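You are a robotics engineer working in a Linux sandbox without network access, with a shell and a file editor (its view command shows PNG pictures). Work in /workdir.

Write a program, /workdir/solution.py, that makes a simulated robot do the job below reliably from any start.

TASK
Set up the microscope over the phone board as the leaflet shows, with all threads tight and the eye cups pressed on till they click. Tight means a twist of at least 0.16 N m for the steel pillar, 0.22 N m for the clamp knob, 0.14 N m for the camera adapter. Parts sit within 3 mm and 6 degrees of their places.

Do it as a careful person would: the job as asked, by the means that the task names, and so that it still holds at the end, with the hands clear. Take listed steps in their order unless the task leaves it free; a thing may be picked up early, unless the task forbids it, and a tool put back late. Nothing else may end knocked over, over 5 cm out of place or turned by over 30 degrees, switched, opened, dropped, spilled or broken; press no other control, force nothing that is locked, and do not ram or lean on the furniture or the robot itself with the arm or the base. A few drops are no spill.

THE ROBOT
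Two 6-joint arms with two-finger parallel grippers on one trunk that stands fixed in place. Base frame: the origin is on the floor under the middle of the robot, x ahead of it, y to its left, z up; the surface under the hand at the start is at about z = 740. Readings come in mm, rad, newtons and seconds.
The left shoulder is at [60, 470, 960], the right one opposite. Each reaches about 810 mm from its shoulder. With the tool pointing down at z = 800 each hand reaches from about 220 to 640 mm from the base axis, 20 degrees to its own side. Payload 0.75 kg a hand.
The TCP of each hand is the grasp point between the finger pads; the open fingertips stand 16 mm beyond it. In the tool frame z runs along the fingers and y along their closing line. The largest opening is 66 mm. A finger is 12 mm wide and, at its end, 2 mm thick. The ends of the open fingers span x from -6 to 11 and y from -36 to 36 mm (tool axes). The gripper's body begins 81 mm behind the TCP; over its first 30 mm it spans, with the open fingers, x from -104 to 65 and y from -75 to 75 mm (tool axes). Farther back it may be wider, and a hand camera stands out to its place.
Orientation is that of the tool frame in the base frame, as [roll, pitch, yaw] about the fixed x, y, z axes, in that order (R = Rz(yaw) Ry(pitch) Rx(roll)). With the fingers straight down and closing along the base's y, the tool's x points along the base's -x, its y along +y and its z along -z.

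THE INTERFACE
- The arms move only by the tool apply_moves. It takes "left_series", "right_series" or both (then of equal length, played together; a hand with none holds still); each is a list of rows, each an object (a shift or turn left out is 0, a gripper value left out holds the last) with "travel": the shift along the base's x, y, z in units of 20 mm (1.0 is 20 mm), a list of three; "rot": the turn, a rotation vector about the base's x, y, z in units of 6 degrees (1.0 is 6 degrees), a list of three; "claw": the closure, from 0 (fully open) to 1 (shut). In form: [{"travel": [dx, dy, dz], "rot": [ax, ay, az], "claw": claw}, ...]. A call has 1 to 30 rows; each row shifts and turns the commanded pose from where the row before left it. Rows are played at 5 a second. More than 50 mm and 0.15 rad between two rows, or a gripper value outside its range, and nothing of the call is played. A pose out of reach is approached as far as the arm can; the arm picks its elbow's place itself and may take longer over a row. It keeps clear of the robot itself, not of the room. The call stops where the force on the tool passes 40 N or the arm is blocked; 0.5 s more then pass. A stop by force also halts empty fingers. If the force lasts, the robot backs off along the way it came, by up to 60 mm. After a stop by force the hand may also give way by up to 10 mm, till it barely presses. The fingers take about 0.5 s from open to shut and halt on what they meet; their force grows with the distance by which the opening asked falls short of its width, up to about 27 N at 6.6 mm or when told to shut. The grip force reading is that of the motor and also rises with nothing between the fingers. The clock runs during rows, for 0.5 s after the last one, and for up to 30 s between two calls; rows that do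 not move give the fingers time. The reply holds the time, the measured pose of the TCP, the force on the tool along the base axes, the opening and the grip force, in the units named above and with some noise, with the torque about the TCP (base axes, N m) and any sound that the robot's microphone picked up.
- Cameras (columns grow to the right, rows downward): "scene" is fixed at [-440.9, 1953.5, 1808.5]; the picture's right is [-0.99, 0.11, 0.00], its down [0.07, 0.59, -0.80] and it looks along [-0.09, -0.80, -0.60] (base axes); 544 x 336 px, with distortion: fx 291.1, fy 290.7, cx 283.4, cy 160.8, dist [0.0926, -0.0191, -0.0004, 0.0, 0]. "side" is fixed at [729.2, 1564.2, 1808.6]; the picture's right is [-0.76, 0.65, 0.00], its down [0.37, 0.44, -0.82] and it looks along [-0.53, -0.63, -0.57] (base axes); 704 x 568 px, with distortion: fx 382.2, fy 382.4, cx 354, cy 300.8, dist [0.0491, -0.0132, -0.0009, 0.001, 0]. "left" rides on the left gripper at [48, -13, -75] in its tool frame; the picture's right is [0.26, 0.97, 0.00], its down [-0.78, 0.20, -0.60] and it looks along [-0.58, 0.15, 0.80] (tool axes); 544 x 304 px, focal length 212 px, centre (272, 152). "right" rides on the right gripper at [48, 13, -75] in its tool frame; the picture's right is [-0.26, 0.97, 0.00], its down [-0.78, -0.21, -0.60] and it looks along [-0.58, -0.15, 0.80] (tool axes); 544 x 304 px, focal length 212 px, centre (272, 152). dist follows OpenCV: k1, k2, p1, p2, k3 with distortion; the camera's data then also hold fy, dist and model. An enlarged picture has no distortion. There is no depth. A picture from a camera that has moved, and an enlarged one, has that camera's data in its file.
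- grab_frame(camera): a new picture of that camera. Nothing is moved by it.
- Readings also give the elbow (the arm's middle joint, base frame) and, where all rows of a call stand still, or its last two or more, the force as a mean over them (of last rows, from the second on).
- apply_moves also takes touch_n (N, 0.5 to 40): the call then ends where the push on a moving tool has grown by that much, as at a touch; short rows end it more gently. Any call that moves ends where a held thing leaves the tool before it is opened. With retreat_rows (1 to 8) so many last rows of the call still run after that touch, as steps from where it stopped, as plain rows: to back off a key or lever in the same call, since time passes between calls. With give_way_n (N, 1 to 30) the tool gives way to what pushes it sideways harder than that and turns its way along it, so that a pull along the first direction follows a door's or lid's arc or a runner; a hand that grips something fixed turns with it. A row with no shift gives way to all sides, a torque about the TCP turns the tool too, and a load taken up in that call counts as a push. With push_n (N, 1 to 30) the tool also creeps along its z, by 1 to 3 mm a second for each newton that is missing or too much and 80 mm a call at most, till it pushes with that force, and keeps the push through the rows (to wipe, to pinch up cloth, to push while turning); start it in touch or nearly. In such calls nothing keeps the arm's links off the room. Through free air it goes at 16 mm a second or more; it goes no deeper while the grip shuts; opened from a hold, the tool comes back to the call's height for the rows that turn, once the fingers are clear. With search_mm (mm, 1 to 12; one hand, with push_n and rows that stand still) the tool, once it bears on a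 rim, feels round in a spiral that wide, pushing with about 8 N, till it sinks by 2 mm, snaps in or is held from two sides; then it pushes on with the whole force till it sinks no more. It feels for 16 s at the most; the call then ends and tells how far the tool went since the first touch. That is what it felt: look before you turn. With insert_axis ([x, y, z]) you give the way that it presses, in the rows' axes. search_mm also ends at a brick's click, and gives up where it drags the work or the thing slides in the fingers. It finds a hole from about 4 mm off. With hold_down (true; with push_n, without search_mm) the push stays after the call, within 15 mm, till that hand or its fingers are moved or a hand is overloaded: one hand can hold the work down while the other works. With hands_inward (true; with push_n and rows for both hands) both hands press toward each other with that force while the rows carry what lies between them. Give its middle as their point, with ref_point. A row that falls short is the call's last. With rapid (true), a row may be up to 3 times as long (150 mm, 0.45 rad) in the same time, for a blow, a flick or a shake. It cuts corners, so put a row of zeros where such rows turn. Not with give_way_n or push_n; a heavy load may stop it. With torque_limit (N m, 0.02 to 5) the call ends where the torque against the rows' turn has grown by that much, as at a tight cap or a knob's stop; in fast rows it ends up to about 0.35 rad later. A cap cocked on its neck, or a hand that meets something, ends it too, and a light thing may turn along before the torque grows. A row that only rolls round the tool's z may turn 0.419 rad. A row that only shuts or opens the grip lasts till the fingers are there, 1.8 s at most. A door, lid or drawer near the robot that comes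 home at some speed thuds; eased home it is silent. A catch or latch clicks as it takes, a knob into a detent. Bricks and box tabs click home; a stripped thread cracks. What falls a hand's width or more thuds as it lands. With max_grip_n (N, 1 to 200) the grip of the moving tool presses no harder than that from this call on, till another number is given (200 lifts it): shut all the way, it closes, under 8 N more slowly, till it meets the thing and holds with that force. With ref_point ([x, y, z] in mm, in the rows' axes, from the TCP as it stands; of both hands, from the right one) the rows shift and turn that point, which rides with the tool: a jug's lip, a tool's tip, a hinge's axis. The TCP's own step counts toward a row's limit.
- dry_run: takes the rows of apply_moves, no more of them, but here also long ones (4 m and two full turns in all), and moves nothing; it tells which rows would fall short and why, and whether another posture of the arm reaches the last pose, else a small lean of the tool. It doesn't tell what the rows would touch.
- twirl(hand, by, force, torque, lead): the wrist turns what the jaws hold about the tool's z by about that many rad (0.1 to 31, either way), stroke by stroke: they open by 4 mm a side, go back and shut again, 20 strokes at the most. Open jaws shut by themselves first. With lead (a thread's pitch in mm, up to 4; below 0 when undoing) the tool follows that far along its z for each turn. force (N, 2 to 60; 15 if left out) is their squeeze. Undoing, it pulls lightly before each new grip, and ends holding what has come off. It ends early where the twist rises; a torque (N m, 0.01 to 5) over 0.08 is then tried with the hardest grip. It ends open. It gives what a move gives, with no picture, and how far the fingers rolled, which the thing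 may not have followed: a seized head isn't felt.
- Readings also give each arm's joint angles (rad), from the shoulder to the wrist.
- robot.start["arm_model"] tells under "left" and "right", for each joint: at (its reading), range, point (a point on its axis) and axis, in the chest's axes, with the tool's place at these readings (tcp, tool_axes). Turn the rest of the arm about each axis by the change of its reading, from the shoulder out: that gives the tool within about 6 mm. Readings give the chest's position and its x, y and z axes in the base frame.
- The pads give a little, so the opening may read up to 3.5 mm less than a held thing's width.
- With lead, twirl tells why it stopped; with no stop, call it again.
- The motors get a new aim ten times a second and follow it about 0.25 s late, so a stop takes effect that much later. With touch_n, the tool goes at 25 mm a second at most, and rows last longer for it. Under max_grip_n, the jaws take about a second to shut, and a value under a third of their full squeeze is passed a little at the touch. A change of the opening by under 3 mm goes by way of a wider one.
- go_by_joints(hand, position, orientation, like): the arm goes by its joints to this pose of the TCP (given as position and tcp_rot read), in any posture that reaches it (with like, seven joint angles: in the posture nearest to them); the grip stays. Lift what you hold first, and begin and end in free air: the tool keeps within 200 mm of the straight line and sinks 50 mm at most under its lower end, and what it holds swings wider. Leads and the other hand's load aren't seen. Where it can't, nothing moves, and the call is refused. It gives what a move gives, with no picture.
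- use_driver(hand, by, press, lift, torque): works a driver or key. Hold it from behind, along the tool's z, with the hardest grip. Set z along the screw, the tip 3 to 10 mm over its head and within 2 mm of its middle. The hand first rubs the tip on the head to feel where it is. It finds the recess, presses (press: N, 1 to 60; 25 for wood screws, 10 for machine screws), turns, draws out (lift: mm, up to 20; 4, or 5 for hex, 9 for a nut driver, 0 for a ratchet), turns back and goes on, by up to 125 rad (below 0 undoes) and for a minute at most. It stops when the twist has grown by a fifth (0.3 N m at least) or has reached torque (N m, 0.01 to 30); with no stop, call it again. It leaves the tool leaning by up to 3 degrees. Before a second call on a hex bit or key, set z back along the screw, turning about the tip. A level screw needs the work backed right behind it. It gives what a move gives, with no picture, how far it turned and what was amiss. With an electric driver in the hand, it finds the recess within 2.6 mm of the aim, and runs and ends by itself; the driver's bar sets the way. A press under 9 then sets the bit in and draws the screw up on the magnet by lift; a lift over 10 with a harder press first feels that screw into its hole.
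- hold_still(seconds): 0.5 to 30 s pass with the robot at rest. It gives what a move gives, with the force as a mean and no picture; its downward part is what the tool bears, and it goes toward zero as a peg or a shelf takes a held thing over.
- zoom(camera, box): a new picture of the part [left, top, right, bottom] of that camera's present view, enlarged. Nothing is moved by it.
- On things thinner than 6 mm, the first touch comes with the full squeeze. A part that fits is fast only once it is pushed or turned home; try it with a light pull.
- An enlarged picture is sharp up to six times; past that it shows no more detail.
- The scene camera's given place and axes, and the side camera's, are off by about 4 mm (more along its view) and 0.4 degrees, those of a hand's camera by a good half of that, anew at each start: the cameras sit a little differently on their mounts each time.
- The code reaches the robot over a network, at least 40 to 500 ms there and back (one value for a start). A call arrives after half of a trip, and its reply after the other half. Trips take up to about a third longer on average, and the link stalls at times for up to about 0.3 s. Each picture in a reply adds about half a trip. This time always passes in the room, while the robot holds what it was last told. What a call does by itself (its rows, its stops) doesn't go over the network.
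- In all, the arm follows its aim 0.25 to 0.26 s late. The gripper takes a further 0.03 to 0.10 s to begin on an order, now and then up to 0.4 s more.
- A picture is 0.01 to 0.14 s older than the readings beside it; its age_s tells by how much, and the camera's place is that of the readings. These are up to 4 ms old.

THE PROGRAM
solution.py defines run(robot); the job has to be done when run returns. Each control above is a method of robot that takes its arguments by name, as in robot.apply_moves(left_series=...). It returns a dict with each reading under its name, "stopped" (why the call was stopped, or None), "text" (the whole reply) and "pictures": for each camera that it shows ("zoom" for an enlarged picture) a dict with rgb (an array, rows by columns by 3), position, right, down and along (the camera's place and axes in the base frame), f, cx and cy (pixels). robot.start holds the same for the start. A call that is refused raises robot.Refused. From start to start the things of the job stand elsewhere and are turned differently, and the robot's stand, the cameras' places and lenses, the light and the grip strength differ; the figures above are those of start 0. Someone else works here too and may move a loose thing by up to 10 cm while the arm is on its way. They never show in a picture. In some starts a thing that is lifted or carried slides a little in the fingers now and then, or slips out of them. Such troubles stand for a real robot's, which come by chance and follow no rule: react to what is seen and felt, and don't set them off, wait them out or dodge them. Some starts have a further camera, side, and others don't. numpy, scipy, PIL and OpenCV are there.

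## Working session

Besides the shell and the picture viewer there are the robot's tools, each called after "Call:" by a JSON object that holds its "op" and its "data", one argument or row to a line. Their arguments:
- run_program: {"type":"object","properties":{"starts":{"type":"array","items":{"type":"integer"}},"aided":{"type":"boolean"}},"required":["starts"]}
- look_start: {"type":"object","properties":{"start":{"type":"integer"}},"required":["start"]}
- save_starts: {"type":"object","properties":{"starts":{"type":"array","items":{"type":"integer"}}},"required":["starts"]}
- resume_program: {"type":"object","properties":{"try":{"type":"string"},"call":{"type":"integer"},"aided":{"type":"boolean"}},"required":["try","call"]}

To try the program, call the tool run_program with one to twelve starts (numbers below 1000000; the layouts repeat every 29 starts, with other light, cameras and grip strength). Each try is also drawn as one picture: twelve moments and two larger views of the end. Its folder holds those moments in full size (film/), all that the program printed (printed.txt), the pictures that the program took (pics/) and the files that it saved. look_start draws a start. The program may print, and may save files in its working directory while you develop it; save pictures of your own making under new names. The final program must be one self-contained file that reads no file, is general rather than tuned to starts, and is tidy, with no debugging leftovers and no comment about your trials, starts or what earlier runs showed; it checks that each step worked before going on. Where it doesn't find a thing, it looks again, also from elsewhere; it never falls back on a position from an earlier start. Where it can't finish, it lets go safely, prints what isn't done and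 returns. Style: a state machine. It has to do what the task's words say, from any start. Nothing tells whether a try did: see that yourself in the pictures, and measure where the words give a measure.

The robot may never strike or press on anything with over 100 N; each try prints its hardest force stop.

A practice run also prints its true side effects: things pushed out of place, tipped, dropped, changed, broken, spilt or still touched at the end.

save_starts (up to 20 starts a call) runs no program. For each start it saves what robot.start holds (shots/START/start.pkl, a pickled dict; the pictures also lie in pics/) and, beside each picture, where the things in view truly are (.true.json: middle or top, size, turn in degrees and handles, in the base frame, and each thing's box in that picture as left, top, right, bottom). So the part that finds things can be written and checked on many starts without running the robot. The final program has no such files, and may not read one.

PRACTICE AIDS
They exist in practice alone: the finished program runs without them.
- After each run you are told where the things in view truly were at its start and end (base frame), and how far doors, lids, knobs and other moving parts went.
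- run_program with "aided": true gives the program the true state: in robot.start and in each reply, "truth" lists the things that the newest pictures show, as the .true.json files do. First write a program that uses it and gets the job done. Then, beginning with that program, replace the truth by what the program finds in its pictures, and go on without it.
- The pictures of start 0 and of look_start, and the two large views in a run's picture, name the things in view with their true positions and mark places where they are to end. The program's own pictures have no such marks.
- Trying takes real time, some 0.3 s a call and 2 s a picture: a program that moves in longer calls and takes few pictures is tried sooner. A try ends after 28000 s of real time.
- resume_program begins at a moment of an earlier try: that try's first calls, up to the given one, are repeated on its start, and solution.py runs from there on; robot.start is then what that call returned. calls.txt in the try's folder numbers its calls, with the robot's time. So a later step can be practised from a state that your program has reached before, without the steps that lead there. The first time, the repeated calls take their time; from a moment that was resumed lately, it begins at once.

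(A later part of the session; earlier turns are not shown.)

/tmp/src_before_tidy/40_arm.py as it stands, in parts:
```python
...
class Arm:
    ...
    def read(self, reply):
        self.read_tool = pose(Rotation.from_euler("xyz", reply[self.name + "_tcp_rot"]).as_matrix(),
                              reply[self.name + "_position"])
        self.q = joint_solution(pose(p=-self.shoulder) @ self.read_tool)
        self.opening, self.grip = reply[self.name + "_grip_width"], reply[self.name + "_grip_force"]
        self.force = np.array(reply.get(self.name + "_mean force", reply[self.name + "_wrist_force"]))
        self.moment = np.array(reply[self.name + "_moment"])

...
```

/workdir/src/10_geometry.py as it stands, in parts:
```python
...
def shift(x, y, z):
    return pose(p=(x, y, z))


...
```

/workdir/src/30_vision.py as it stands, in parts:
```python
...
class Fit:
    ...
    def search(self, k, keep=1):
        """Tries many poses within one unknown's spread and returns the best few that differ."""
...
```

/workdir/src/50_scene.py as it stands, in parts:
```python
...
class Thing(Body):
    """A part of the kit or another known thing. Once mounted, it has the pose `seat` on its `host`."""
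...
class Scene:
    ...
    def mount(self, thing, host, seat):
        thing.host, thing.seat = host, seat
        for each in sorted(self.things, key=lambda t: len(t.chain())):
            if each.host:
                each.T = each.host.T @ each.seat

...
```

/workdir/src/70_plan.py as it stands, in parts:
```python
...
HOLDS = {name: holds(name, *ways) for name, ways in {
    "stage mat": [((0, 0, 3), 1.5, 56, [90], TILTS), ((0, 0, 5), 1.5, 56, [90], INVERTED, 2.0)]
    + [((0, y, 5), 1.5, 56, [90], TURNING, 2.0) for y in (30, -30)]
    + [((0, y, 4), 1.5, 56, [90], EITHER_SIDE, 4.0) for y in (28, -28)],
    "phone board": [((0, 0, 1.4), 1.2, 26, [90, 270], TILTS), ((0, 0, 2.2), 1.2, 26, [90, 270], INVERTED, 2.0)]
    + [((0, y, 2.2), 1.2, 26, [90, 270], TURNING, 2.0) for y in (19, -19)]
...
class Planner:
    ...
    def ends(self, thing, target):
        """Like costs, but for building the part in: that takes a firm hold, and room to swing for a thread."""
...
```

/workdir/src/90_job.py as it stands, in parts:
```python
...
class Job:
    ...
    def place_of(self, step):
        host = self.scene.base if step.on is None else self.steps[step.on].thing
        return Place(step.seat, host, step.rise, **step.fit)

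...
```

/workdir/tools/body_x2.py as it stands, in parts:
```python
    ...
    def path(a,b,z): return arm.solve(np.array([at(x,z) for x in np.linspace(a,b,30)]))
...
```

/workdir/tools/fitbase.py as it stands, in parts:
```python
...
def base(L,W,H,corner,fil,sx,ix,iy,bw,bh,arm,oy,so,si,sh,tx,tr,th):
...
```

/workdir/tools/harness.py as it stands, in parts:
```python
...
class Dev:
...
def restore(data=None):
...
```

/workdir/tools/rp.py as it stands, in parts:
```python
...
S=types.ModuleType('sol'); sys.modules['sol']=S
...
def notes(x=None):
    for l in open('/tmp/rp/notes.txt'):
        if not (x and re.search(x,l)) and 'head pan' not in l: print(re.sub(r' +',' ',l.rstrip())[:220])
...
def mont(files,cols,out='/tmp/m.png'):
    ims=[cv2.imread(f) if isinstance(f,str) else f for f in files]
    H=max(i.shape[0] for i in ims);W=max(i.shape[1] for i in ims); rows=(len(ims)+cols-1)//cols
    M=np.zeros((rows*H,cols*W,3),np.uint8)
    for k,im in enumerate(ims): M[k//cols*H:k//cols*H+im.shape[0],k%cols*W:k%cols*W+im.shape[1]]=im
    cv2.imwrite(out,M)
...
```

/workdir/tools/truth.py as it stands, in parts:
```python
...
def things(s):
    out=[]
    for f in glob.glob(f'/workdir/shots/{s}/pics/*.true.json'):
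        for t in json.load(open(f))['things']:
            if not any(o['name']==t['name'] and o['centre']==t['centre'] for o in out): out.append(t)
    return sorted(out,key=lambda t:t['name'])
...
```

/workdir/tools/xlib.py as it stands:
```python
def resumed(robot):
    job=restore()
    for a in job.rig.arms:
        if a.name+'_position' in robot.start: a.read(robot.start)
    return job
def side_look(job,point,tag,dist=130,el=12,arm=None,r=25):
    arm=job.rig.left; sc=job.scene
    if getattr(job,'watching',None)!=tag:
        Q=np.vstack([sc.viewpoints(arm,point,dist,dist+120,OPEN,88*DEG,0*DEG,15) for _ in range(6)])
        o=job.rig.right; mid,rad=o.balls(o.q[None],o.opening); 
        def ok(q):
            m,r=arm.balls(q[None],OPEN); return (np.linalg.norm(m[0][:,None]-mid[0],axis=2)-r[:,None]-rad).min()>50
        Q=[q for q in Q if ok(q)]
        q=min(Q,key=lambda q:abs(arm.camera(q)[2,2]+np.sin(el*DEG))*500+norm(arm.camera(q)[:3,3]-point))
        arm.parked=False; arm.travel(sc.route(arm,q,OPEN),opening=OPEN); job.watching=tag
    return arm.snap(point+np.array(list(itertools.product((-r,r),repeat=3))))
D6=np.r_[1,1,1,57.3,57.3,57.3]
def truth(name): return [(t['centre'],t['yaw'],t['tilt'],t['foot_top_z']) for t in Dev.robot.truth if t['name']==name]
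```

```bash
cd /workdir && cmp solution.py /tmp/final_v2.py && echo same && grep -cE "note\(|truth|# DEV|save_survey|pickle|open\(" solution.py; ls runs | tail -3; awk 'length>120' solution.py | wc -l
```

```text
same
0
047_start44
047_start45
047_start48
0
```

Call:
{"op": "run_program", "data": {
  "starts": [20,21,22,23,24,25,26]
}}

```text
start 20: the program ran to its end; ended at 2578 s after 1464 calls; force stops 0; side effects: none; picture: runs/048_start20/film.png
truly, at the start (base frame, mm): stage mat middle [387.0, 158.0, 745.0], turned -50.0 degrees; phone board middle [355.0, 282.0, 754.0], turned -103.0 degrees; red collar middle [283.0, -65.0, 752.0], turned -43.0 degrees; focus arm middle [643.0, 144.0, 760.0], turned -99.0 degrees; brass washer middle [587.0, 267.0, 742.0], turned -28.0 degrees; microscope head middle [649.0, -235.0, 804.0], turned 104.0 degrees; eyepiece middle [644.0, -398.0, 765.0], turned -12.0 degrees; eyepiece middle [352.0, -210.0, 765.0], turned -140.0 degrees; blue camera middle [543.0, -245.0, 767.0], turned -16.0 degrees; spot lamp middle [273.0, -357.0, 748.0], turned 35.0 degrees; spot lamp middle [463.0, -395.0, 748.0], turned -88.0 degrees; steel pillar middle [490.0, 217.0, 826.0], turned -14.0 degrees; clamp knob middle [520.0, 87.0, 751.0], turned 30.0 degrees; eye cup middle [345.0, -73.0, 748.0], turned -170.0 degrees; eye cup middle [446.0, -212.0, 748.0], turned -124.0 degrees; camera adapter middle [324.0, -149.0, 757.0], turned -127.0 degrees
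truly, at the end (base frame, mm): stage mat middle [503.0, -65.0, 763.0], turned -90.0 degrees; phone board middle [503.0, -65.0, 768.0], turned -90.0 degrees; red collar middle [593.0, -65.0, 865.0], turned -161.0 degrees; focus arm middle [541.0, -66.0, 898.0], turned -90.0 degrees; brass washer middle [594.0, -66.0, 920.0], turned 124.0 degrees; microscope head middle [492.0, -66.0, 914.0], turned -90.0 degrees; eyepiece middle [459.0, -35.0, 972.0], turned -71.0 degrees; eyepiece middle [459.0, -97.0, 972.0], turned -131.0 degrees; blue camera middle [515.0, -66.0, 1003.0], turned -59.0 degrees; spot lamp middle [504.0, -127.0, 798.0], turned 89.0 degrees; spot lamp middle [504.0, -4.0, 798.0], turned -90.0 degrees; steel pillar middle [594.0, -66.0, 845.0], turned -97.0 degrees; clamp knob middle [593.0, -66.0, 934.0], turned -142.0 degrees; eye cup middle [443.0, -35.0, 995.0], turned -53.0 degrees; eye cup middle [443.0, -97.0, 995.0], turned 47.0 degrees; camera adapter middle [515.0, -66.0, 979.0], turned 23.0 degrees
In the state 'take': the steel pillar slipped out.
In the state 'screw': the right arm was stopped: stopped in row 4 (right hand): the held thing left the tool; the commanded pose is now the measured one.
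In the state 'take': the eyepiece is not where it was.
In the state 'take': the eyepiece slipped out.
The microscope is set up.

start 21: the program ran to its end; ended at 1287 s after 760 calls; force stops 0; side effects: ms arm is still touched; picture: runs/048_start21/film.png
truly, at the start (base frame, mm): stage mat middle [514.0, 132.0, 745.0], turned 81.0 degrees; phone board middle [379.0, 132.0, 754.0], turned -78.0 degrees; red collar middle [345.0, 25.0, 752.0], turned -66.0 degrees; focus arm middle [652.0, 136.0, 760.0], turned -162.0 degrees; brass washer middle [294.0, 84.0, 742.0], turned 15.0 degrees; microscope head middle [322.0, -106.0, 804.0], turned 68.0 degrees; eyepiece middle [618.0, -190.0, 765.0], turned 168.0 degrees; eyepiece middle [635.0, -290.0, 765.0], turned -99.0 degrees; blue camera middle [252.0, -428.0, 767.0], turned -119.0 degrees; spot lamp middle [750.0, -383.0, 748.0], turned -118.0 degrees; spot lamp middle [535.0, -224.0, 748.0], turned 179.0 degrees; steel pillar middle [460.0, 369.0, 826.0], turned 31.0 degrees; clamp knob middle [510.0, 298.0, 751.0], turned -124.0 degrees; eye cup middle [372.0, -404.0, 748.0], turned 93.0 degrees; eye cup middle [356.0, -305.0, 748.0], turned 32.0 degrees; camera adapter middle [475.0, -233.0, 757.0], turned 152.0 degrees
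truly, at the end (base frame, mm): stage mat middle [500.0, -68.0, 763.0], turned -92.0 degrees; phone board middle [500.0, -69.0, 769.0], turned -95.0 degrees; red collar middle [590.0, -72.0, 866.0], turned -8.0 degrees; focus arm middle [311.0, 449.0, 1046.0], turned -175.0 degrees; brass washer middle [294.0, 84.0, 742.0], turned 15.0 degrees; microscope head middle [322.0, -106.0, 804.0], turned 68.0 degrees; eyepiece middle [618.0, -190.0, 765.0], turned 168.0 degrees; eyepiece middle [635.0, -290.0, 765.0], turned -99.0 degrees; blue camera middle [252.0, -428.0, 767.0], turned -119.0 degrees; spot lamp middle [503.0, -7.0, 798.0], turned -93.0 degrees; spot lamp middle [498.0, -130.0, 798.0], turned 87.0 degrees; steel pillar middle [590.0, -72.0, 845.0], turned -168.0 degrees; clamp knob middle [510.0, 298.0, 751.0], turned -124.0 degrees; eye cup middle [372.0, -404.0, 748.0], turned 93.0 degrees; eye cup middle [356.0, -305.0, 748.0], turned 32.0 degrees; camera adapter middle [475.0, -233.0, 757.0], turned 152.0 degrees
In the state 'survey': not yet found: blue camera.
In the state 'take': the stage mat is not where it was.
In the state 'shove': the focus arm could not be gripped and was pushed aside.
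In the state 'hover': the focus arm sits badly in the hand.
In the state 'hover': there is no room for the left arm where it is to go.
In the state 'hover': there is no room for the left arm where it is to go.
In the state 'hover': there is no room for the left arm where it is to go.
In the state 'hover': there is no room for the left arm where it is to go.
In the state 'hover': there is no room for the left arm where it is to go.
In the state 'hover': there is no room for the left arm where it is to go.
In the state 'give_up': there is no room for the left arm where it is to go.
Not done: the focus arm is not in its place; the brass washer is not in its place; the clamp knob is not in its place; the microscope head is not in its place; the camera adapter is not in its place; the blue camera is not in its place; the eyepiece is not in its place; the eyepiece is not in its place; the eye cup is not in its place; the eye cup is not in its place.

start 22: the program ran to its end; ended at 2027 s after 1157 calls; force stops 0; side effects: none; picture: runs/048_start22/film.png
truly, at the start (base frame, mm): stage mat middle [252.0, 134.0, 745.0], turned -172.0 degrees; phone board middle [352.0, 84.0, 754.0], turned -96.0 degrees; red collar middle [217.0, 40.0, 752.0], turned 122.0 degrees; focus arm middle [566.0, 194.0, 760.0], turned 171.0 degrees; brass washer middle [546.0, 27.0, 742.0], turned 82.0 degrees; microscope head middle [472.0, -302.0, 804.0], turned -95.0 degrees; eyepiece middle [318.0, -278.0, 765.0], turned -30.0 degrees; eyepiece middle [231.0, -88.0, 765.0], turned -51.0 degrees; blue camera middle [243.0, -270.0, 767.0], turned -32.0 degrees; spot lamp middle [287.0, -366.0, 748.0], turned -115.0 degrees; spot lamp middle [374.0, -430.0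, 748.0], turned 39.0 degrees; steel pillar middle [401.0, 211.0, 826.0], turned -148.0 degrees; clamp knob middle [270.0, 350.0, 751.0], turned -154.0 degrees; eye cup middle [583.0, -258.0, 748.0], turned -89.0 degrees; camera adapter middle [398.0, -549.0, 757.0], turned -100.0 degrees; parts board middle [352.0, 84.0, 746.0], turned -96.0 degrees
truly, at the end (base frame, mm): stage mat middle [403.0, -117.0, 763.0], turned 90.0 degrees; phone board middle [403.0, -116.0, 768.0], turned -91.0 degrees; red collar middle [493.0, -117.0, 865.0], turned -10.0 degrees; focus arm middle [441.0, -117.0, 898.0], turned -90.0 degrees; brass washer middle [493.0, -118.0, 920.0], turned 68.0 degrees; microscope head middle [391.0, -116.0, 914.0], turned -91.0 degrees; eyepiece middle [357.0, -147.0, 972.0], turned 49.0 degrees; eyepiece middle [359.0, -85.0, 972.0], turned -98.0 degrees; blue camera middle [414.0, -117.0, 1003.0], turned -152.0 degrees; spot lamp middle [402.0, -178.0, 798.0], turned 91.0 degrees; spot lamp middle [403.0, -55.0, 798.0], turned -90.0 degrees; steel pillar middle [493.0, -117.0, 845.0], turned 22.0 degrees; clamp knob middle [493.0, -117.0, 934.0], turned 98.0 degrees; eye cup middle [343.0, -84.0, 995.0], turned -159.0 degrees; eye cup middle [342.0, -146.0, 995.0], turned 48.0 degrees; camera adapter middle [415.0, -117.0, 979.0], turned 124.0 degrees
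In the state 'take': the stage mat is not where it was.
The microscope is set up.

start 23: the program ran to its end; ended at 1095 s after 632 calls; force stops 0; side effects: none; picture: runs/048_start23/film.png
truly, at the start (base frame, mm): stage mat middle [356.0, 133.0, 745.0], turned 57.0 degrees; phone board middle [377.0, 269.0, 754.0], turned -79.0 degrees; red collar middle [383.0, -80.0, 752.0], turned -14.0 degrees; focus arm middle [600.0, 158.0, 760.0], turned 20.0 degrees; brass washer middle [496.0, 157.0, 742.0], turned -131.0 degrees; microscope head middle [622.0, -214.0, 804.0], turned -91.0 degrees; eyepiece middle [405.0, 24.0, 765.0], turned 0.0 degrees; eyepiece middle [612.0, -412.0, 765.0], turned 83.0 degrees; blue camera middle [354.0, -348.0, 767.0], turned 130.0 degrees; spot lamp middle [631.0, -339.0, 748.0], turned 41.0 degrees; spot lamp middle [483.0, -277.0, 748.0], turned -60.0 degrees; steel pillar middle [456.0, 81.0, 826.0], turned 81.0 degrees; clamp knob middle [579.0, 305.0, 751.0], turned -127.0 degrees; eye cup middle [580.0, -312.0, 748.0], turned 63.0 degrees; eye cup middle [772.0, -400.0, 748.0], turned 61.0 degrees; camera adapter middle [555.0, -401.0, 757.0], turned 130.0 degrees
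truly, at the end (base frame, mm): stage mat middle [553.0, -65.0, 763.0], turned 90.0 degrees; phone board middle [553.0, -65.0, 768.0], turned -91.0 degrees; red collar middle [643.0, -66.0, 866.0], turned 30.0 degrees; focus arm middle [600.0, 158.0, 760.0], turned 20.0 degrees; brass washer middle [496.0, 157.0, 742.0], turned -131.0 degrees; microscope head middle [622.0, -214.0, 804.0], turned -91.0 degrees; eyepiece middle [418.0, 12.0, 755.0], turned 43.0 degrees; eyepiece middle [610.0, -412.0, 765.0], turned 83.0 degrees; blue camera middle [354.0, -348.0, 767.0], turned 130.0 degrees; spot lamp middle [553.0, -4.0, 798.0], turned -91.0 degrees; steel pillar middle [643.0, -66.0, 845.0], turned 110.0 degrees; clamp knob middle [579.0, 305.0, 751.0], turned -127.0 degrees; eye cup middle [580.0, -312.0, 748.0], turned 63.0 degrees; eye cup middle [772.0, -400.0, 748.0], turned 61.0 degrees; camera adapter middle [555.0, -401.0, 757.0], turned 130.0 degrees; orange lead middle [428.0, 527.0, 742.0]
In the state 'survey': not yet found: leaflet.
In the state 'plan': no way was found to bring the focus arm to its place.
In the state 'plan': no way was found to bring the focus arm to its place.
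In the state 'plan': no way was found to bring the focus arm to its place.
In the state 'plan': no way was found to bring the focus arm to its place.
In the state 'plan': no way was found to bring the focus arm to its place.
In the state 'plan': no way was found to bring the focus arm to its place.
In the state 'plan': no way was found to bring the focus arm to its place.
In the state 'plan': no way was found to bring the focus arm to its place.
Not done: the focus arm is not in its place; the brass washer is not in its place; the clamp knob is not in its place; the microscope head is not in its place; the camera adapter is not in its place; the blue camera is not in its place; the eyepiece is not in its place; the eyepiece is not in its place; the eye cup is not in its place; the eye cup is not in its place.

start 24: the program ran to its end; ended at 1798 s after 1069 calls; force stops 0; side effects: none; picture: runs/048_start24/film.png
truly, at the start (base frame, mm): stage mat middle [378.0, 390.0, 745.0], turned -170.0 degrees; phone board middle [292.0, 166.0, 754.0], turned -87.0 degrees; red collar middle [562.0, 82.0, 752.0], turned -27.0 degrees; focus arm middle [544.0, 205.0, 760.0], turned 110.0 degrees; brass washer middle [386.0, 86.0, 742.0], turned 150.0 degrees; microscope head middle [518.0, -234.0, 804.0], turned 27.0 degrees; eyepiece middle [255.0, -300.0, 765.0], turned -21.0 degrees; eyepiece middle [408.0, -327.0, 765.0], turned -135.0 degrees; blue camera middle [312.0, -181.0, 767.0], turned -111.0 degrees; spot lamp middle [422.0, -498.0, 748.0], turned 68.0 degrees; spot lamp middle [313.0, -279.0, 748.0], turned 7.0 degrees; steel pillar middle [261.0, -27.0, 826.0], turned -8.0 degrees; clamp knob middle [477.0, 316.0, 751.0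], turned -26.0 degrees; eye cup middle [381.0, -423.0, 748.0], turned 177.0 degrees; eye cup middle [267.0, -366.0, 748.0], turned 12.0 degrees; camera adapter middle [395.0, -200.0, 757.0], turned 143.0 degrees
truly, at the end (base frame, mm): stage mat middle [452.0, -66.0, 763.0], turned -91.0 degrees; phone board middle [452.0, -68.0, 769.0], turned -90.0 degrees; red collar middle [543.0, -68.0, 865.0], turned -41.0 degrees; focus arm middle [491.0, -67.0, 898.0], turned -91.0 degrees; brass washer middle [543.0, -68.0, 920.0], turned 135.0 degrees; microscope head middle [441.0, -66.0, 914.0], turned -91.0 degrees; eyepiece middle [408.0, -35.0, 972.0], turned -55.0 degrees; eyepiece middle [407.0, -97.0, 973.0], turned -91.0 degrees; blue camera middle [464.0, -66.0, 1003.0], turned -37.0 degrees; spot lamp middle [452.0, -128.0, 798.0], turned 88.0 degrees; spot lamp middle [453.0, -5.0, 798.0], turned -91.0 degrees; steel pillar middle [543.0, -68.0, 845.0], turned -54.0 degrees; clamp knob middle [543.0, -68.0, 934.0], turned -114.0 degrees; eye cup middle [392.0, -97.0, 995.0], turned 174.0 degrees; eye cup middle [392.0, -35.0, 995.0], turned -51.0 degrees; camera adapter middle [464.0, -66.0, 979.0], turned 128.0 degrees
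The microscope is set up.

start 25: the program ran to its end; ended at 1997 s after 1111 calls; force stops 0; side effects: none; picture: runs/048_start25/film.png
truly, at the start (base frame, mm): stage mat middle [219.0, 135.0, 745.0], turned -162.0 degrees; phone board middle [263.0, 256.0, 754.0], turned -86.0 degrees; red collar middle [381.0, 378.0, 752.0], turned -67.0 degrees; focus arm middle [532.0, 237.0, 760.0], turned -138.0 degrees; brass washer middle [237.0, -101.0, 742.0], turned 98.0 degrees; microscope head middle [426.0, -251.0, 804.0], turned -100.0 degrees; eyepiece middle [252.0, -34.0, 765.0], turned 8.0 degrees; eyepiece middle [284.0, -201.0, 765.0], turned -106.0 degrees; blue camera middle [545.0, -385.0, 767.0], turned -46.0 degrees; spot lamp middle [593.0, -45.0, 748.0], turned -100.0 degrees; spot lamp middle [559.0, -144.0, 748.0], turned -3.0 degrees; steel pillar middle [481.0, 92.0, 826.0], turned -99.0 degrees; clamp knob middle [321.0, 73.0, 751.0], turned 37.0 degrees; eye cup middle [374.0, -505.0, 748.0], turned -17.0 degrees; eye cup middle [587.0, -272.0, 748.0], turned -48.0 degrees; camera adapter middle [282.0, -254.0, 757.0], turned 0.0 degrees
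truly, at the end (base frame, mm): stage mat middle [404.0, -65.0, 763.0], turned -90.0 degrees; phone board middle [404.0, -65.0, 768.0], turned -91.0 degrees; red collar middle [493.0, -66.0, 865.0], turned 7.0 degrees; focus arm middle [441.0, -66.0, 898.0], turned -90.0 degrees; brass washer middle [493.0, -66.0, 920.0], turned -40.0 degrees; microscope head middle [391.0, -66.0, 914.0], turned -90.0 degrees; eyepiece middle [358.0, -97.0, 973.0], turned -137.0 degrees; eyepiece middle [358.0, -35.0, 973.0], turned -180.0 degrees; blue camera middle [415.0, -65.0, 1003.0], turned -120.0 degrees; spot lamp middle [403.0, -4.0, 798.0], turned -93.0 degrees; spot lamp middle [403.0, -127.0, 798.0], turned 90.0 degrees; steel pillar middle [493.0, -66.0, 845.0], turned 80.0 degrees; clamp knob middle [493.0, -66.0, 934.0], turned -60.0 degrees; eye cup middle [342.0, -35.0, 995.0], turned -145.0 degrees; eye cup middle [343.0, -97.0, 995.0], turned 141.0 degrees; camera adapter middle [415.0, -66.0, 979.0], turned -1.0 degrees
In the state 'survey': not yet found: camera adapter.
The microscope is set up.

start 26: the program ran to its end; ended at 2170 s after 1330 calls; force stops 0; side effects: none; picture: runs/048_start26/film.png
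truly, at the start (base frame, mm): stage mat middle [437.0, 100.0, 745.0], turned -59.0 degrees; phone board middle [426.0, 298.0, 754.0], turned -104.0 degrees; red collar middle [574.0, 385.0, 752.0], turned 94.0 degrees; focus arm middle [645.0, 236.0, 760.0], turned 38.0 degrees; brass washer middle [395.0, 381.0, 742.0], turned 0.0 degrees; microscope head middle [650.0, -227.0, 804.0], turned -66.0 degrees; eyepiece middle [358.0, -225.0, 765.0], turned -73.0 degrees; eyepiece middle [314.0, -316.0, 765.0], turned -50.0 degrees; blue camera middle [505.0, -275.0, 767.0], turned 99.0 degrees; spot lamp middle [324.0, -422.0, 748.0], turned 80.0 degrees; spot lamp middle [730.0, -342.0, 748.0], turned -59.0 degrees; steel pillar middle [679.0, 50.0, 826.0], turned 170.0 degrees; clamp knob middle [602.0, 63.0, 751.0], turned -28.0 degrees; eye cup middle [342.0, 3.0, 748.0], turned 96.0 degrees; eye cup middle [339.0, -146.0, 748.0], turned -97.0 degrees; camera adapter middle [420.0, -185.0, 757.0], turned 102.0 degrees
truly, at the end (base frame, mm): stage mat middle [502.0, -66.0, 763.0], turned -91.0 degrees; phone board middle [502.0, -66.0, 768.0], turned -91.0 degrees; red collar middle [592.0, -67.0, 865.0], turned -26.0 degrees; focus arm middle [540.0, -66.0, 898.0], turned -91.0 degrees; brass washer middle [592.0, -67.0, 920.0], turned -80.0 degrees; microscope head middle [491.0, -66.0, 914.0], turned -88.0 degrees; eyepiece middle [459.0, -98.0, 973.0], turned -77.0 degrees; eyepiece middle [457.0, -36.0, 973.0], turned 50.0 degrees; blue camera middle [514.0, -65.0, 1003.0], turned 41.0 degrees; spot lamp middle [502.0, -127.0, 798.0], turned 90.0 degrees; spot lamp middle [503.0, -5.0, 798.0], turned -93.0 degrees; steel pillar middle [592.0, -67.0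, 845.0], turned 53.0 degrees; clamp knob middle [592.0, -67.0, 934.0], turned 140.0 degrees; eye cup middle [441.0, -36.0, 995.0], turned -152.0 degrees; eye cup middle [443.0, -98.0, 995.0], turned 172.0 degrees; camera adapter middle [514.0, -65.0, 979.0], turned 105.0 degrees
In the state 'put': something is in the left hand's way.
In the state 'take': the eye cup is not where it was.
The microscope is set up.
```

View /workdir/runs/048_start21/film.png

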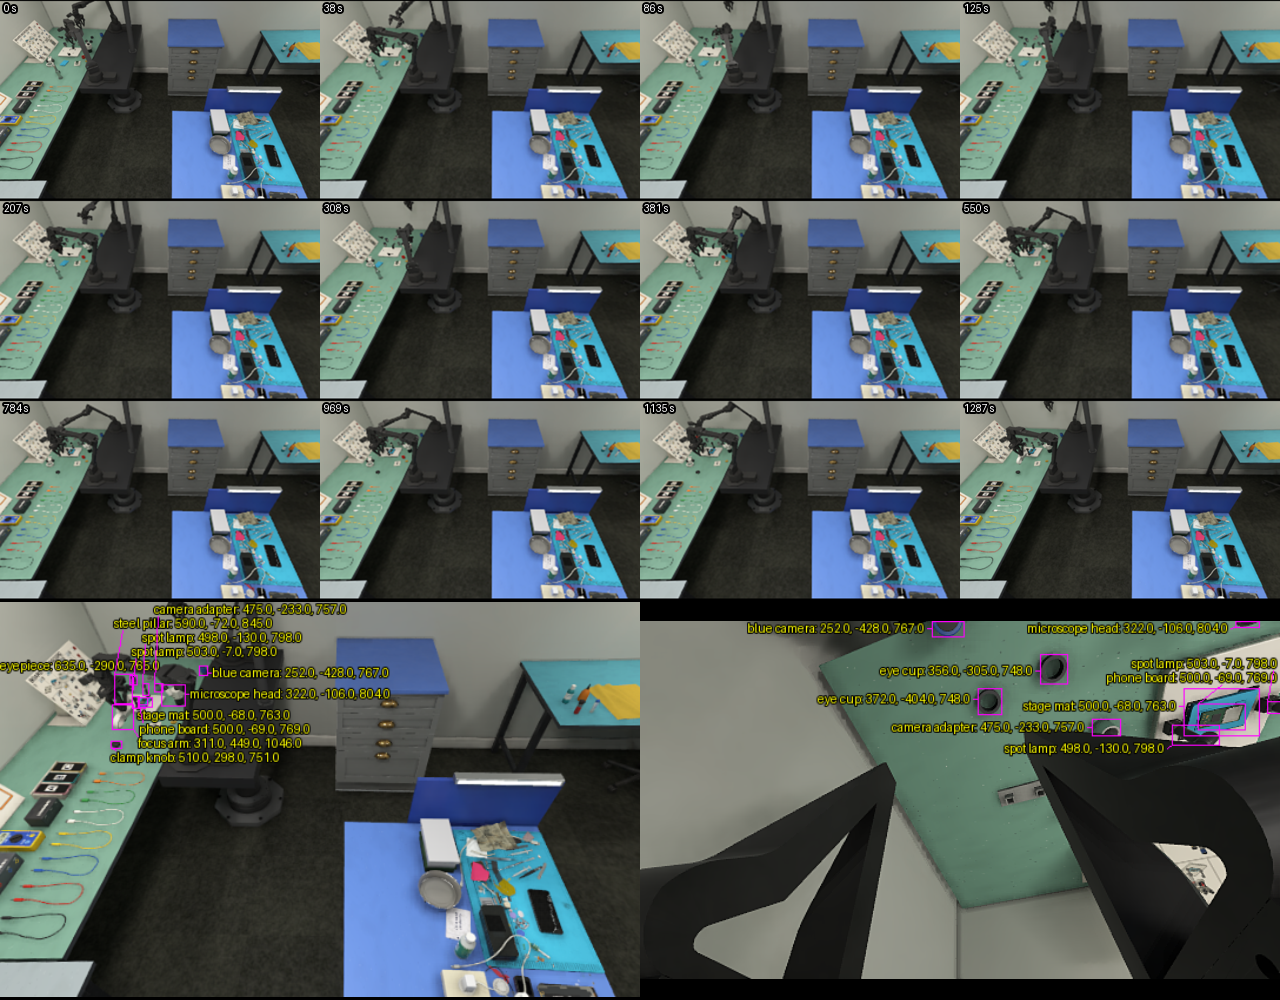

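```bash
cd /workdir && cat > tools/ends.py <<'EOF'
"""ends.py 'x,y x,y' [names]: the best holds for building each step in at these base places"""
from rp import *
job=S.restore(open(sorted(glob.glob('/workdir/runs/047_start31/state_*_survey.pkl'))[0],'rb').read()); S.Dev.quiet=True; S.Dev.dir='/tmp/re_'
for a in job.rig.arms: a.errors=a.errors*float(os.environ.get('ERR',0))
sc=job.scene; only=sys.argv[2].split(',') if len(sys.argv)>2 else None
for xy in sys.argv[1].split():
    x,y=map(float,xy.split(',')); sc.base.T=S.shift(x,y,740); sc.things=[sc.base]; sc.blocks=[]; print('==',xy)
    for st in job.steps:
        t=S.Thing(st.name,S.shift(300,300,740)); st.thing=t; pl=job.place_of(st)
        if not only or st.name in only:
            H=S.HOLDS[st.name]; c=job.planner.ends(t,pl).min(2)+np.array([h.cost for h in H]); o=np.argsort(c.ravel())[:int(os.environ.get('N',3))]
            print('  %-15s'%st.name,np.isfinite(c).sum(),' | '.join('%s h%d x%.0f z%.0f t%d %.1f'%('RL'[i//len(H)],i%len(H),H[i%len(H)].point[0],H[i%len(H)].point[2],H[i%len(H)].tilt,c.ravel()[i]) for i in o if np.isfinite(c.ravel()[i])))
        sc.things.append(t); sc.mount(t,pl.host,pl.seat)
EOF
tools/py tools/ends.py '568,-65 518,-65'; sed -n 1,30p src/25_parts.py; sed -n 60,162p src/25_parts.py; sed -n 1,66p src/50_scene.py; sed -n 89,104p src/50_scene.py
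```

```text
== 568,-65
  stage mat       5 R h6 x0 z3 t32 4.6 | R h1 x0 z3 t-25 4.9 | R h5 x0 z3 t22 5.2
  phone board     5 R h5 x0 z1 t22 7.2 | R h9 x0 z1 t-25 7.2 | R h6 x0 z1 t32 7.4
  spot lamp       54 R h129 x0 z38 t50 1.3 | R h54 x0 z28 t50 1.9 | R h50 x0 z28 t50 2.2
  spot lamp       53 R h96 x0 z38 t50 0.8 | R h92 x0 z38 t50 0.8 | R h98 x0 z38 t50 0.8
  steel pillar    1 R h2 x0 z85 t45 16.3
  red collar      2 R h7 x0 z12 t55 1.3 | R h6 x0 z12 t45 1.5
  focus arm       0 
  brass washer    2 R h7 x0 z2 t42 6.3 | R h0 x0 z2 t-40 8.0
  clamp knob      1 R h7 x0 z16 t55 8.9
  microscope head 3 R h24 x12 z104 t42 0.5 | R h23 x12 z104 t32 1.8 | R h61 x12 z104 t-40 3.0
  camera adapter  3 R h7 x0 z19 t55 4.6 | R h6 x0 z19 t45 5.1 | R h5 x0 z19 t35 9.7
  blue camera     3 R h6 x0 z34 t45 0.8 | R h7 x0 z34 t55 1.0 | R h5 x0 z34 t35 2.7
  eyepiece        15 R h3 x0 z33 t15 0.6 | R h4 x0 z33 t25 0.7 | R h2 x0 z33 t0 0.8
  eyepiece        13 R h2 x0 z33 t0 0.6 | R h3 x0 z33 t15 0.7 | R h4 x0 z33 t25 0.8
  eye cup         15 R h4 x0 z12 t12 0.4 | R h5 x0 z12 t22 0.4 | R h3 x0 z12 t0 0.5
  eye cup         12 R h3 x0 z12 t0 0.3 | R h4 x0 z12 t12 0.3 | R h5 x0 z12 t22 0.4
== 518,-65
  stage mat       7 R h4 x0 z3 t12 3.0 | R h5 x0 z3 t22 3.4 | R h2 x0 z3 t-12 3.6
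  phone board     7 R h4 x0 z1 t12 4.3 | R h10 x0 z1 t-12 4.9 | R h5 x0 z1 t22 5.4
  spot lamp       69 R h129 x0 z38 t50 0.8 | R h95 x0 z38 t-42 1.3 | R h50 x0 z28 t50 1.9
  spot lamp       60 R h98 x0 z38 t50 0.8 | R h96 x0 z38 t50 0.8 | R h101 x0 z38 t50 0.8
  steel pillar    3 R h2 x0 z85 t45 4.7 | R h1 x0 z85 t39 4.8 | R h0 x0 z85 t33 8.0
  red collar      4 R h6 x0 z12 t45 0.8 | R h7 x0 z12 t55 1.0 | R h5 x0 z12 t35 1.0
  focus arm       1 R h7 x-14 z30 t42 1.3
  brass washer    3 R h7 x0 z2 t42 4.1 | R h0 x0 z2 t-40 4.5 | R h6 x0 z2 t32 4.6
  clamp knob      3 R h6 x0 z16 t45 6.1 | R h5 x0 z16 t35 11.9 | R h7 x0 z16 t55 13.8
  microscope head 10 R h23 x12 z104 t32 0.3 | R h31 x12 z104 t32 0.3 | R h24 x12 z104 t42 0.5
  camera adapter  6 R h6 x0 z19 t45 3.2 | R h5 x0 z19 t35 3.7 | R h4 x0 z19 t25 7.1
  blue camera     5 R h5 x0 z34 t35 0.6 | R h6 x0 z34 t45 0.7 | R h7 x0 z34 t55 0.9
  eyepiece        15 R h2 x0 z33 t0 0.6 | R h3 x0 z33 t15 0.6 | R h4 x0 z33 t25 0.7
  eyepiece        14 R h2 x0 z33 t0 0.6 | R h3 x0 z33 t15 0.7 | R h4 x0 z33 t25 0.8
  eye cup         15 R h4 x0 z12 t12 0.3 | R h3 x0 z12 t0 0.3 | R h5 x0 z12 t22 0.4
  eye cup         13 R h3 x0 z12 t0 0.3 | R h4 x0 z12 t12 0.3 | R h5 x0 z12 t22 0.4


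# --------------------------------------------------------------------------
# The kit. Each part's frame is at the foot of its axis, turned as the
# leaflet shows it built in, with the operator toward -x.
# --------------------------------------------------------------------------

PLATE, STAGE_X, STUD_X, SOCKET_Y, SOCKET_FLOOR = 18.0, -15.0, 75.0, 66.0, 18.7
RING_X, PORT_X = -90.0, 12.4
TUBES = [shift(-42.6, y, 119.4) @ turn_y(-35 * DEG) for y in (31.2, -31.2)]
LAMP_HEAD = shift(0, 0, 69.3) @ turn_y(125 * DEG)


def add_rims(shape, frame, x, y, width, height, length, colour, weight):
    for side in (frame, frame @ turn_z(np.pi)):
        shape.box((-x - width, y, 0), (x + width, y + width, height), colour, side, weight=weight, foot=1)
        for edge in (-x - width, x):
            shape.box((edge, y - length, 0), (edge + width, y, height), colour, side, weight=weight, foot=1,
                      hidden=(1,))
    return shape


def add_socket(shape, frame, outer, inner, height, colour):
    shape.box((-outer, -outer, 0), (outer, outer, height), colour, frame, foot=1)
    shape.solids.pop()
    for side in range(4):
        T = frame @ turn_z(side * np.pi / 2)
        shape.hull(list(itertools.product((inner, outer), (-outer, outer), (0, height))), colour, T)


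def arm_shape():
    s = Shape().lathe([(18, 0, 40, WHITE)], bore=10.2).lathe([(33.1, 0, 18, WHITE)], shift(RING_X, 0, 0), bore=25.1)
    s.box((-56, -16, 0), (-13, 16, 38), WHITE, fillet=2, weight=0.6)
    s.box((-64, -12, 0), (-55, 12, 17.9), WHITE, weight=0)
    for side in (1, -1):
        s.lathe([(15, 20, 34.7, BLACK, 1, 1)], shift(-37, 0, 20) @ turn_x(side * np.pi / 2), foot=1)
    return s


def head_shape():
    s = Shape().lathe([(24.8, 0, 44, BLACK, 2, 0), (29, 44, 52, WHITE)])
    s.hull([(x, side * y, z) for side in (1, -1) for x, y, z in (
        (26.5, 24, 55), (26.5, 24, 92.4), (-10, 24, 92.4), (-10, 24, 55), (-19.6, 14, 55), (-19.6, 14, 92.4))],
        WHITE, fillet=3.6, weight=0.3)
    s.lathe([(12.9, 96, 110, BLACK), (5, 110, 115.7, METAL), (3.9, 115.7, 118.2, METAL)], shift(PORT_X, 0, 0))
    for tube in TUBES:
        s.lathe([(16, -59.5, -23.8, WHITE, 2, 0), (14.45, -23.8, 0, BLACK)], tube, bore=11.8, floor=-23)
    return s


def holder_shape():
    s = Shape(2.0).box((-20, -50, 0), (20, 50, 4), GREY, fillet=0.5)
    for y in (30, -30):
        add_socket(s, shift(0, y, 4), 9, 5.4, 14, GREY)
    return s


def leaflet_shape():
    return Shape(6.0).box((0, -210, 0), (4, 210, 297), WHITE, turn_y(27.5 * DEG), foot=1)


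SHAPES = {name: shape.done() for name, shape in {
    "base": base_shape(),
    "stage mat": mat_shape(),
    "mat rims": mat_rims(Shape(), 1.0),
    "phone board": board_shape(),
    "spot lamp": lamp_shape(),
    "steel pillar": Shape().lathe([(20, 0, 8, METAL), (14, 8, 95.3, METAL), (9.95, 95.3, 159.3, METAL, 0, 1.3),
                                   (3.9, 159.3, 170.3, METAL), (3.1, 170.3, 173, METAL)]),
    "red collar": Shape(1.2).lathe([(18, 0, 25, RED)], bore=10.3),
    "focus arm": arm_shape(),
    "brass washer": Shape(1.2).lathe([(16, 0, 5, YELLOW)], bore=4.7),
    "clamp knob": Shape(1.2).lathe([(9.8, 0, 10.2, BLACK), (19.8, 10.2, 22, BLACK, 1.3, 1.3)]),
    "microscope head": head_shape(),
    "camera adapter": Shape(1.2).lathe([(15, 0, 34, METAL)], bore=11.8, floor=14).mark(turn_x(np.pi), 5, 0),
    "blue camera": Shape(1.2).lathe([(11.6, 0, 19, METAL, 2.5), (19, 19, 54, BLUE, 2, 2)]).mark(EYE, 14, 54, BLACK),
    "eyepiece": Shape(1.2).lathe([(11.6, 0, 21.5, METAL, 2.7), (15, 21.5, 35.7, BLACK, 1), (15, 35.7, 37.9, WHITE),
                                  (15, 37.9, 44, BLACK, 0, 0.5), (12.9, 44, 50, BLACK, 0, 1)]).mark(EYE, 9, 50, BLUE),
    "eye cup": Shape(1.2).lathe([(16.55, 0, 9, BLACK), (18, 9, 16, BLACK)], bore=13.25),
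    "board rest": Shape(2.0).box((-30, -40, 0), (30, 40, 5.2), WHITE, corner=6, fillet=0.7).box(
        (-7, -20, 5.2), (7, 20, 12), BLACK, weight=0.5),
    "lamp holder": holder_shape(),
    "leaflet": leaflet_shape(),
}.items()}
PLAY = {"stage mat": spread(0.5, 0.2, 0.2, 0.8), "phone board": spread(0.8, 0.3, 0.3, 1.5),
        "spot lamp": spread(0.3, 0.3, 1, 1.5), "focus arm": spread(0.25, 0.3, 0.35, 1.5),
        "brass washer": spread(0.9, 0.3, 0.4, 0.01), "microscope head": spread(0.3, 0.4, 0.4, 2)}
SWIVELS = ("focus arm", "microscope head")
WEIGHTS = {"steel pillar": 7.5, "focus arm": 2.0, "microscope head": 4.0, "blue camera": 0.8}


# --------------------------------------------------------------------------
# The gripper, in the tool frame
# --------------------------------------------------------------------------

OPEN, TIP = 66.0, 16.0
FINGER_SECTIONS = [(TIP, -1.3, 8.6, 0, 1.3), (-16, -12.3, 14.9, 2.8, 15.9), (-42, -21, 21, 5.1, 24),
                   (-48, -21, 29, 6, 23), (-58, -21, 29.5, 7, 23), (-81, -21, 22, 8, 21)]


def finger_shape(side):
    """The +y or -y finger when shut, from its cross-sections (z, x from, x to, y from, y to).
    Only the three edges of its end that a camera sees against the table are kept."""
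    s = Shape(1.0)
    for sections, weight in ((FINGER_SECTIONS[:2], 1), (FINGER_SECTIONS[1:3], 0), (FINGER_SECTIONS[2:], 0)):
        s.hull([(x, side * y, z) for z, *spans in sections for x in spans[:2] for y in spans[2:]], BLACK, weight=weight)
    edges = s.done().edges
    x, y, z = ((edges[:, 6:9] + edges[:, 9:12]) * (1, side, 1)).T
    s.edges = edges[(edges[:, 2] > -15.5) & (((y < -0.5) & ((z > 0.7) | (x < -0.5))) | ((y > 0.5) & (x > 0.5)))]
    return s


FINGERS = {side: finger_shape(side) for side in (1, -1)}


def finger_bodies(tool, opening):
    return [Body(shape, tool @ shift(0, side * opening / 2, 0), margin=1.0) for side, shape in FINGERS.items()]


def finger_balls():
    """Balls (x, y, z, radius) that fill the +y finger when shut."""
    balls, sections = [], np.array(FINGER_SECTIONS[::-1])
    for z in (14.8, 11.5, 7, 1, -6, -14, -24, -36, -50, -68):
        low, high, inner, outer = (np.interp(z, sections[:, 0], column) for column in sections.T[1:])
        radius = (outer - inner) / 2 + 0.2
        count = max(2, int((high - low) / (2 * radius + 2) + 0.8))
        balls += [(x, inner + radius, z, radius) for x in np.linspace(low + 0.8 * radius, high - 0.8 * radius, count)]
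    return np.array(balls)


FINGER_BALLS = finger_balls()
PALM_BALLS = np.array([(x, y, -96, 21) for x in (-10, 12) for y in np.linspace(-60, 60, 7)]
                      + [(0, 0, -125, 33), (0, 0, -160, 37), (-45, 0, -135, 25), (-80, 0, -122, 33)], float)


# --------------------------------------------------------------------------
# The scene: what stands where, and ways through it
# --------------------------------------------------------------------------

class Thing(Body):
    """A part of the kit or another known thing. Once mounted, it has the pose `seat` on its `host`."""

    def __init__(self, name, T):
        super().__init__(SHAPES[name], T)
        self.name, self.weight, self.host, self.seat = name, WEIGHTS.get(name, 0.3), None, None
        self.turned, self.twists = 0.0, []

    def bottom(self):
        return apply(self.T, self.shape.skin[:, :3])[:, 2].min()

    def chain(self):
        return [self] + (self.host.chain() if self.host else [])


def block(low, high, T=EYE):
    """A space that the arms keep out of."""
    return Body(Shape(1e4).box(low, high, GREY).done(), T)


class Scene:
    FAR = 50.0

    def __init__(self):
        self.base, self.things, self.blocks = None, [], []
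        self.trunk = block((-300, -570, 0), (188, 570, 840))
        for y in (470, -470):
            self.trunk.shape.lathe([(116, 840, 945, GREY)], shift(60, y, 0))
        self.random = np.random.default_rng(1)

    def named(self, name):
        return [thing for thing in self.things if thing.name == name]

    def mount(self, thing, host, seat):
        thing.host, thing.seat = host, seat
        for each in sorted(self.things, key=lambda t: len(t.chain())):
            if each.host:
                each.T = each.host.T @ each.seat

    def stand(self):
        """The base and all that is mounted on it, hosts first."""
        return sorted((t for t in self.things if t.chain()[-1] is self.base), key=lambda t: len(t.chain()))

    def follow(self, thing, change):
        """Lets a part of the stand take as much of a small change as its seat allows."""
        slides = thing.name in ("base", "stage mat", "phone board", "brass washer")
        step = nudge(change * (slides, slides, 0, 0, 0, thing.name not in ROUND))
        thing.T = thing.T @ step
        self.mount(thing, thing.host, thing.host and thing.seat @ step)

    def slide(self, change, point, share):
        """Moves the base over the table by a share of what a change of pose does at a point."""
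        moved = pose(p=point + share * (apply(change, point) - point) * (1, 1, 0))
        moved = moved @ turn_z(share * heading(change)) @ pose(p=-point)
        self.base.T = moved @ self.base.T
        self.mount(self.base, None, None)

    def obstacles(self, *without):
        return [self.trunk] + self.blocks + [t for t in self.things if not any(t is w for w in without)]


    def route(self, arm, target, opening=None, margin=22.0):
        """Corners of a free way in joint space from where the arm is to the target."""
        start, opening = arm.goal, max(arm.opening, opening or 0)
        ends = np.array([start, target])
        tight = self.room(arm, ends, opening) - 1.5
        if tight[1] < -8:
            raise Trouble(f"there is no room for the {arm.name} arm where it is to go")

        def length(a, b):
            return np.linalg.norm((a - b) * LEVERS, axis=-1)

        def free(a, b):
            way = np.linspace(a, b, int(length(a, b) / 12) + 2)
            away = length(way[:, None], ends)
            need = np.maximum(tight + growth * away, np.minimum(tight + 0.2 * away, -4)).min(1).clip(max=margin)
```

```bash
cd /workdir && ls runs/048_start21/pics | grep -v json | tail -22 | tr '\n' ' '; tail -60 runs/048_start21/calls.txt | cut -c1-60 | tr '\n' ';' | cut -c1-1500; cat > /tmp/a.py <<'EOF'
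from rp import *
fs=sorted(glob.glob('/workdir/runs/048_start21/pics/*.png'),key=lambda f:int(os.path.basename(f).split('_')[0]))[-20:]
ims=[]
for f in fs:
    im=cv2.resize(cv2.imread(f),(400,224))[::-1,::-1].copy(); cv2.putText(im,os.path.basename(f),(3,14),0,0.5,(0,255,255),1); ims.append(im)
mont(ims,4)
# swing of the focus arm in the hand, by hold
import collections
R=collections.defaultdict(list)
for r in sorted(glob.glob('/workdir/runs/0[34]*_start*/notes.txt')):
    cur=None
    for l in open(r):
        m=re.search(r'\] plan ([a-z ]+) (left|right) tilt (\S+) hold (\d+).* stop (\d+)',l)
        if m:
            cur=None
            if m[1]=='focus arm': cur=[0,0,0]; R[(int(m[4]),int(m[3]),m[5]=='0')].append(cur)
        if cur:
            m=re.search(r'hand focus arm 1 0 \S+ \[(.*?)\]',l)
            if m: cur[0]+=float(m[1].split()[4])
            cur[1]+='] try' in l; cur[2]+='TROUBLE' in l
for k,v in sorted(R.items()): print(k,S.HOLDS['focus arm'][k[0]].point if k[0]<len(S.HOLDS['focus arm']) else '',len(v),'swing',np.array([x[0] for x in v]).round(0)[:14],'tries',[x[1] for x in v][:14] if k[2] else '','trouble',sum(x[2]>0 for x in v))
EOF
tools/py /tmp/a.py
```

```text
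712_zoom.png 715_zoom.png 726_zoom.png 729_zoom.png 732_zoom.png 748_zoom.png 762_zoom.png 763_zoom.png 766_zoom.png 767_zoom.png 771_zoom.png 775_zoom.png 778_zoom.png 781_zoom.png 789_zoom.png 793_zoom.png 797_zoom.png 800_zoom.png 804_zoom.png 807_zoom.png 810_zoom.png 813_zoom.png 701 1162.8 s apply_moves;702 1163.6 s apply_moves;703 1165.5 s apply_moves;704 1167.2 s apply_moves;705 1169.7 s apply_moves;706 1170.5 s apply_moves;707 1175.1 s apply_moves;708 1175.9 s go_by_joints;709 1176.0 s zoom;710 1176.2 s zoom;711 1179.0 s apply_moves;712 1179.8 s go_by_joints;713 1180.0 s zoom;714 1180.1 s zoom;715 1184.9 s apply_moves;716 1188.8 s apply_moves;717 1189.6 s go_by_joints;718 1189.7 s zoom;719 1194.9 s apply_moves;720 1195.7 s go_by_joints;721 1195.8 s zoom;722 1200.0 s apply_moves;723 1200.8 s go_by_joints;724 1200.9 s zoom;725 1215.2 s apply_moves;726 1216.0 s go_by_joints;727 1216.2 s zoom;728 1218.0 s apply_moves;729 1219.7 s apply_moves;730 1220.5 s apply_moves;731 1221.3 s apply_moves;732 1222.1 s apply_moves;733 1222.9 s apply_moves;734 1224.5 s apply_moves;735 1224.6 s zoom;736 1232.2 s apply_moves;737 1236.8 s apply_moves;738 1237.6 s go_by_joints;739 1237.7 s zoom;740 1239.7 s apply_moves;741 1246.7 s apply_moves;742 1247.5 s go_by_joints;743 1247.7 s zoom;744 1256.3 s apply_moves;745 1257.1 s go_by_joints;746 1257.2 s zoom;747 1260.9 s apply_moves;748 1261.7 s go_by_joints;749 1261.8 s zoom;750 1269.7 s apply_moves;751 1270.5 s go_by_joints;752 1270.6 s zoom;753 1273.5 s apply_moves;754 1274.4 s go_by_joints;755 1274.5 s zoom;756 1278.6 s apply_moves;757 1279.4 s go_by_joints;758 1279.5 s zoom;759 1286.0 s apply_moves;760 1286.8 s go_by_joints;
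(3, 0, False) [-14.   0.  30.] 10 swing [ 0.  0. -0. -2. -0.  0.  0. -0. -0. -0.] tries  trouble 0
(4, 12, False) [-14.   0.  30.] 2 swing [-2. -4.] tries  trouble 0
(5, 22, False) [-14.   0.  30.] 4 swing [ -0.  -0.   0. -10.] tries  trouble 0
(5, 22, True) [-14.   0.  30.] 5 swing [ 0. -2. -0. -3. -0.] tries [1, 7, 1, 1, 1] trouble 1
(6, 32, True) [-14.   0.  30.] 6 swing [-12.  -2.   0. -10.  -1.  -0.] tries [2, 1, 1, 1, 1, 1] trouble 0
(7, 42, False) [-14.   0.  30.] 1 swing [-7.] tries  trouble 1
(7, 42, True) [-14.   0.  30.] 37 swing [ -0.  -1.  -1.  -9.  -0.  -0.  -1. -15.  -1.  -7.  -3.  -3.  -0.  -1.] tries [1, 0, 0, 2, 1, 1, 1, 0, 1, 1, 1, 2, 1, 1] trouble 15
(10, 0, False) [-14.   0.  30.] 12 swing [-0. -0. -0. -0.  2. -0.  0. -0. -0. -0. -0. -0.] tries  trouble 1
(11, 12, False) [-14.   0.  30.] 8 swing [-0. -0.  0.  0.  0. -0. -0. -3.] tries  trouble 0
(20, 22, True) [ 0.  0. 24.] 2 swing [-1. -3.] tries [0, 1] trouble 1
(21, 32, True) [ 0.  0. 24.] 4 swing [ -4. -11.   7.  -5.] tries [0, 0, 0, 0] trouble 4
(23, 0, False) [ 0.  0. 24.] 2 swing [-2.  0.] tries  trouble 1
(30, 0, False) [ 0.  0. 24.] 1 swing [-17.] tries  trouble 0
(36, 0, False) [ 0.  0. 24.] 1 swing [-7.] tries  trouble 0
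(50, 22, False) [ 0.  0. 16.] 2 swing [1. 2.] tries  trouble 0
(51, 42, False) [ 0.  0. 16.] 1 swing [0] tries  trouble 1
(53, -25, False) [-37.   27.5  22. ] 1 swing [-0.] tries  trouble 0
(53, 22, False) [-37.   27.5  22. ] 1 swing [-2.] tries  trouble 0
```

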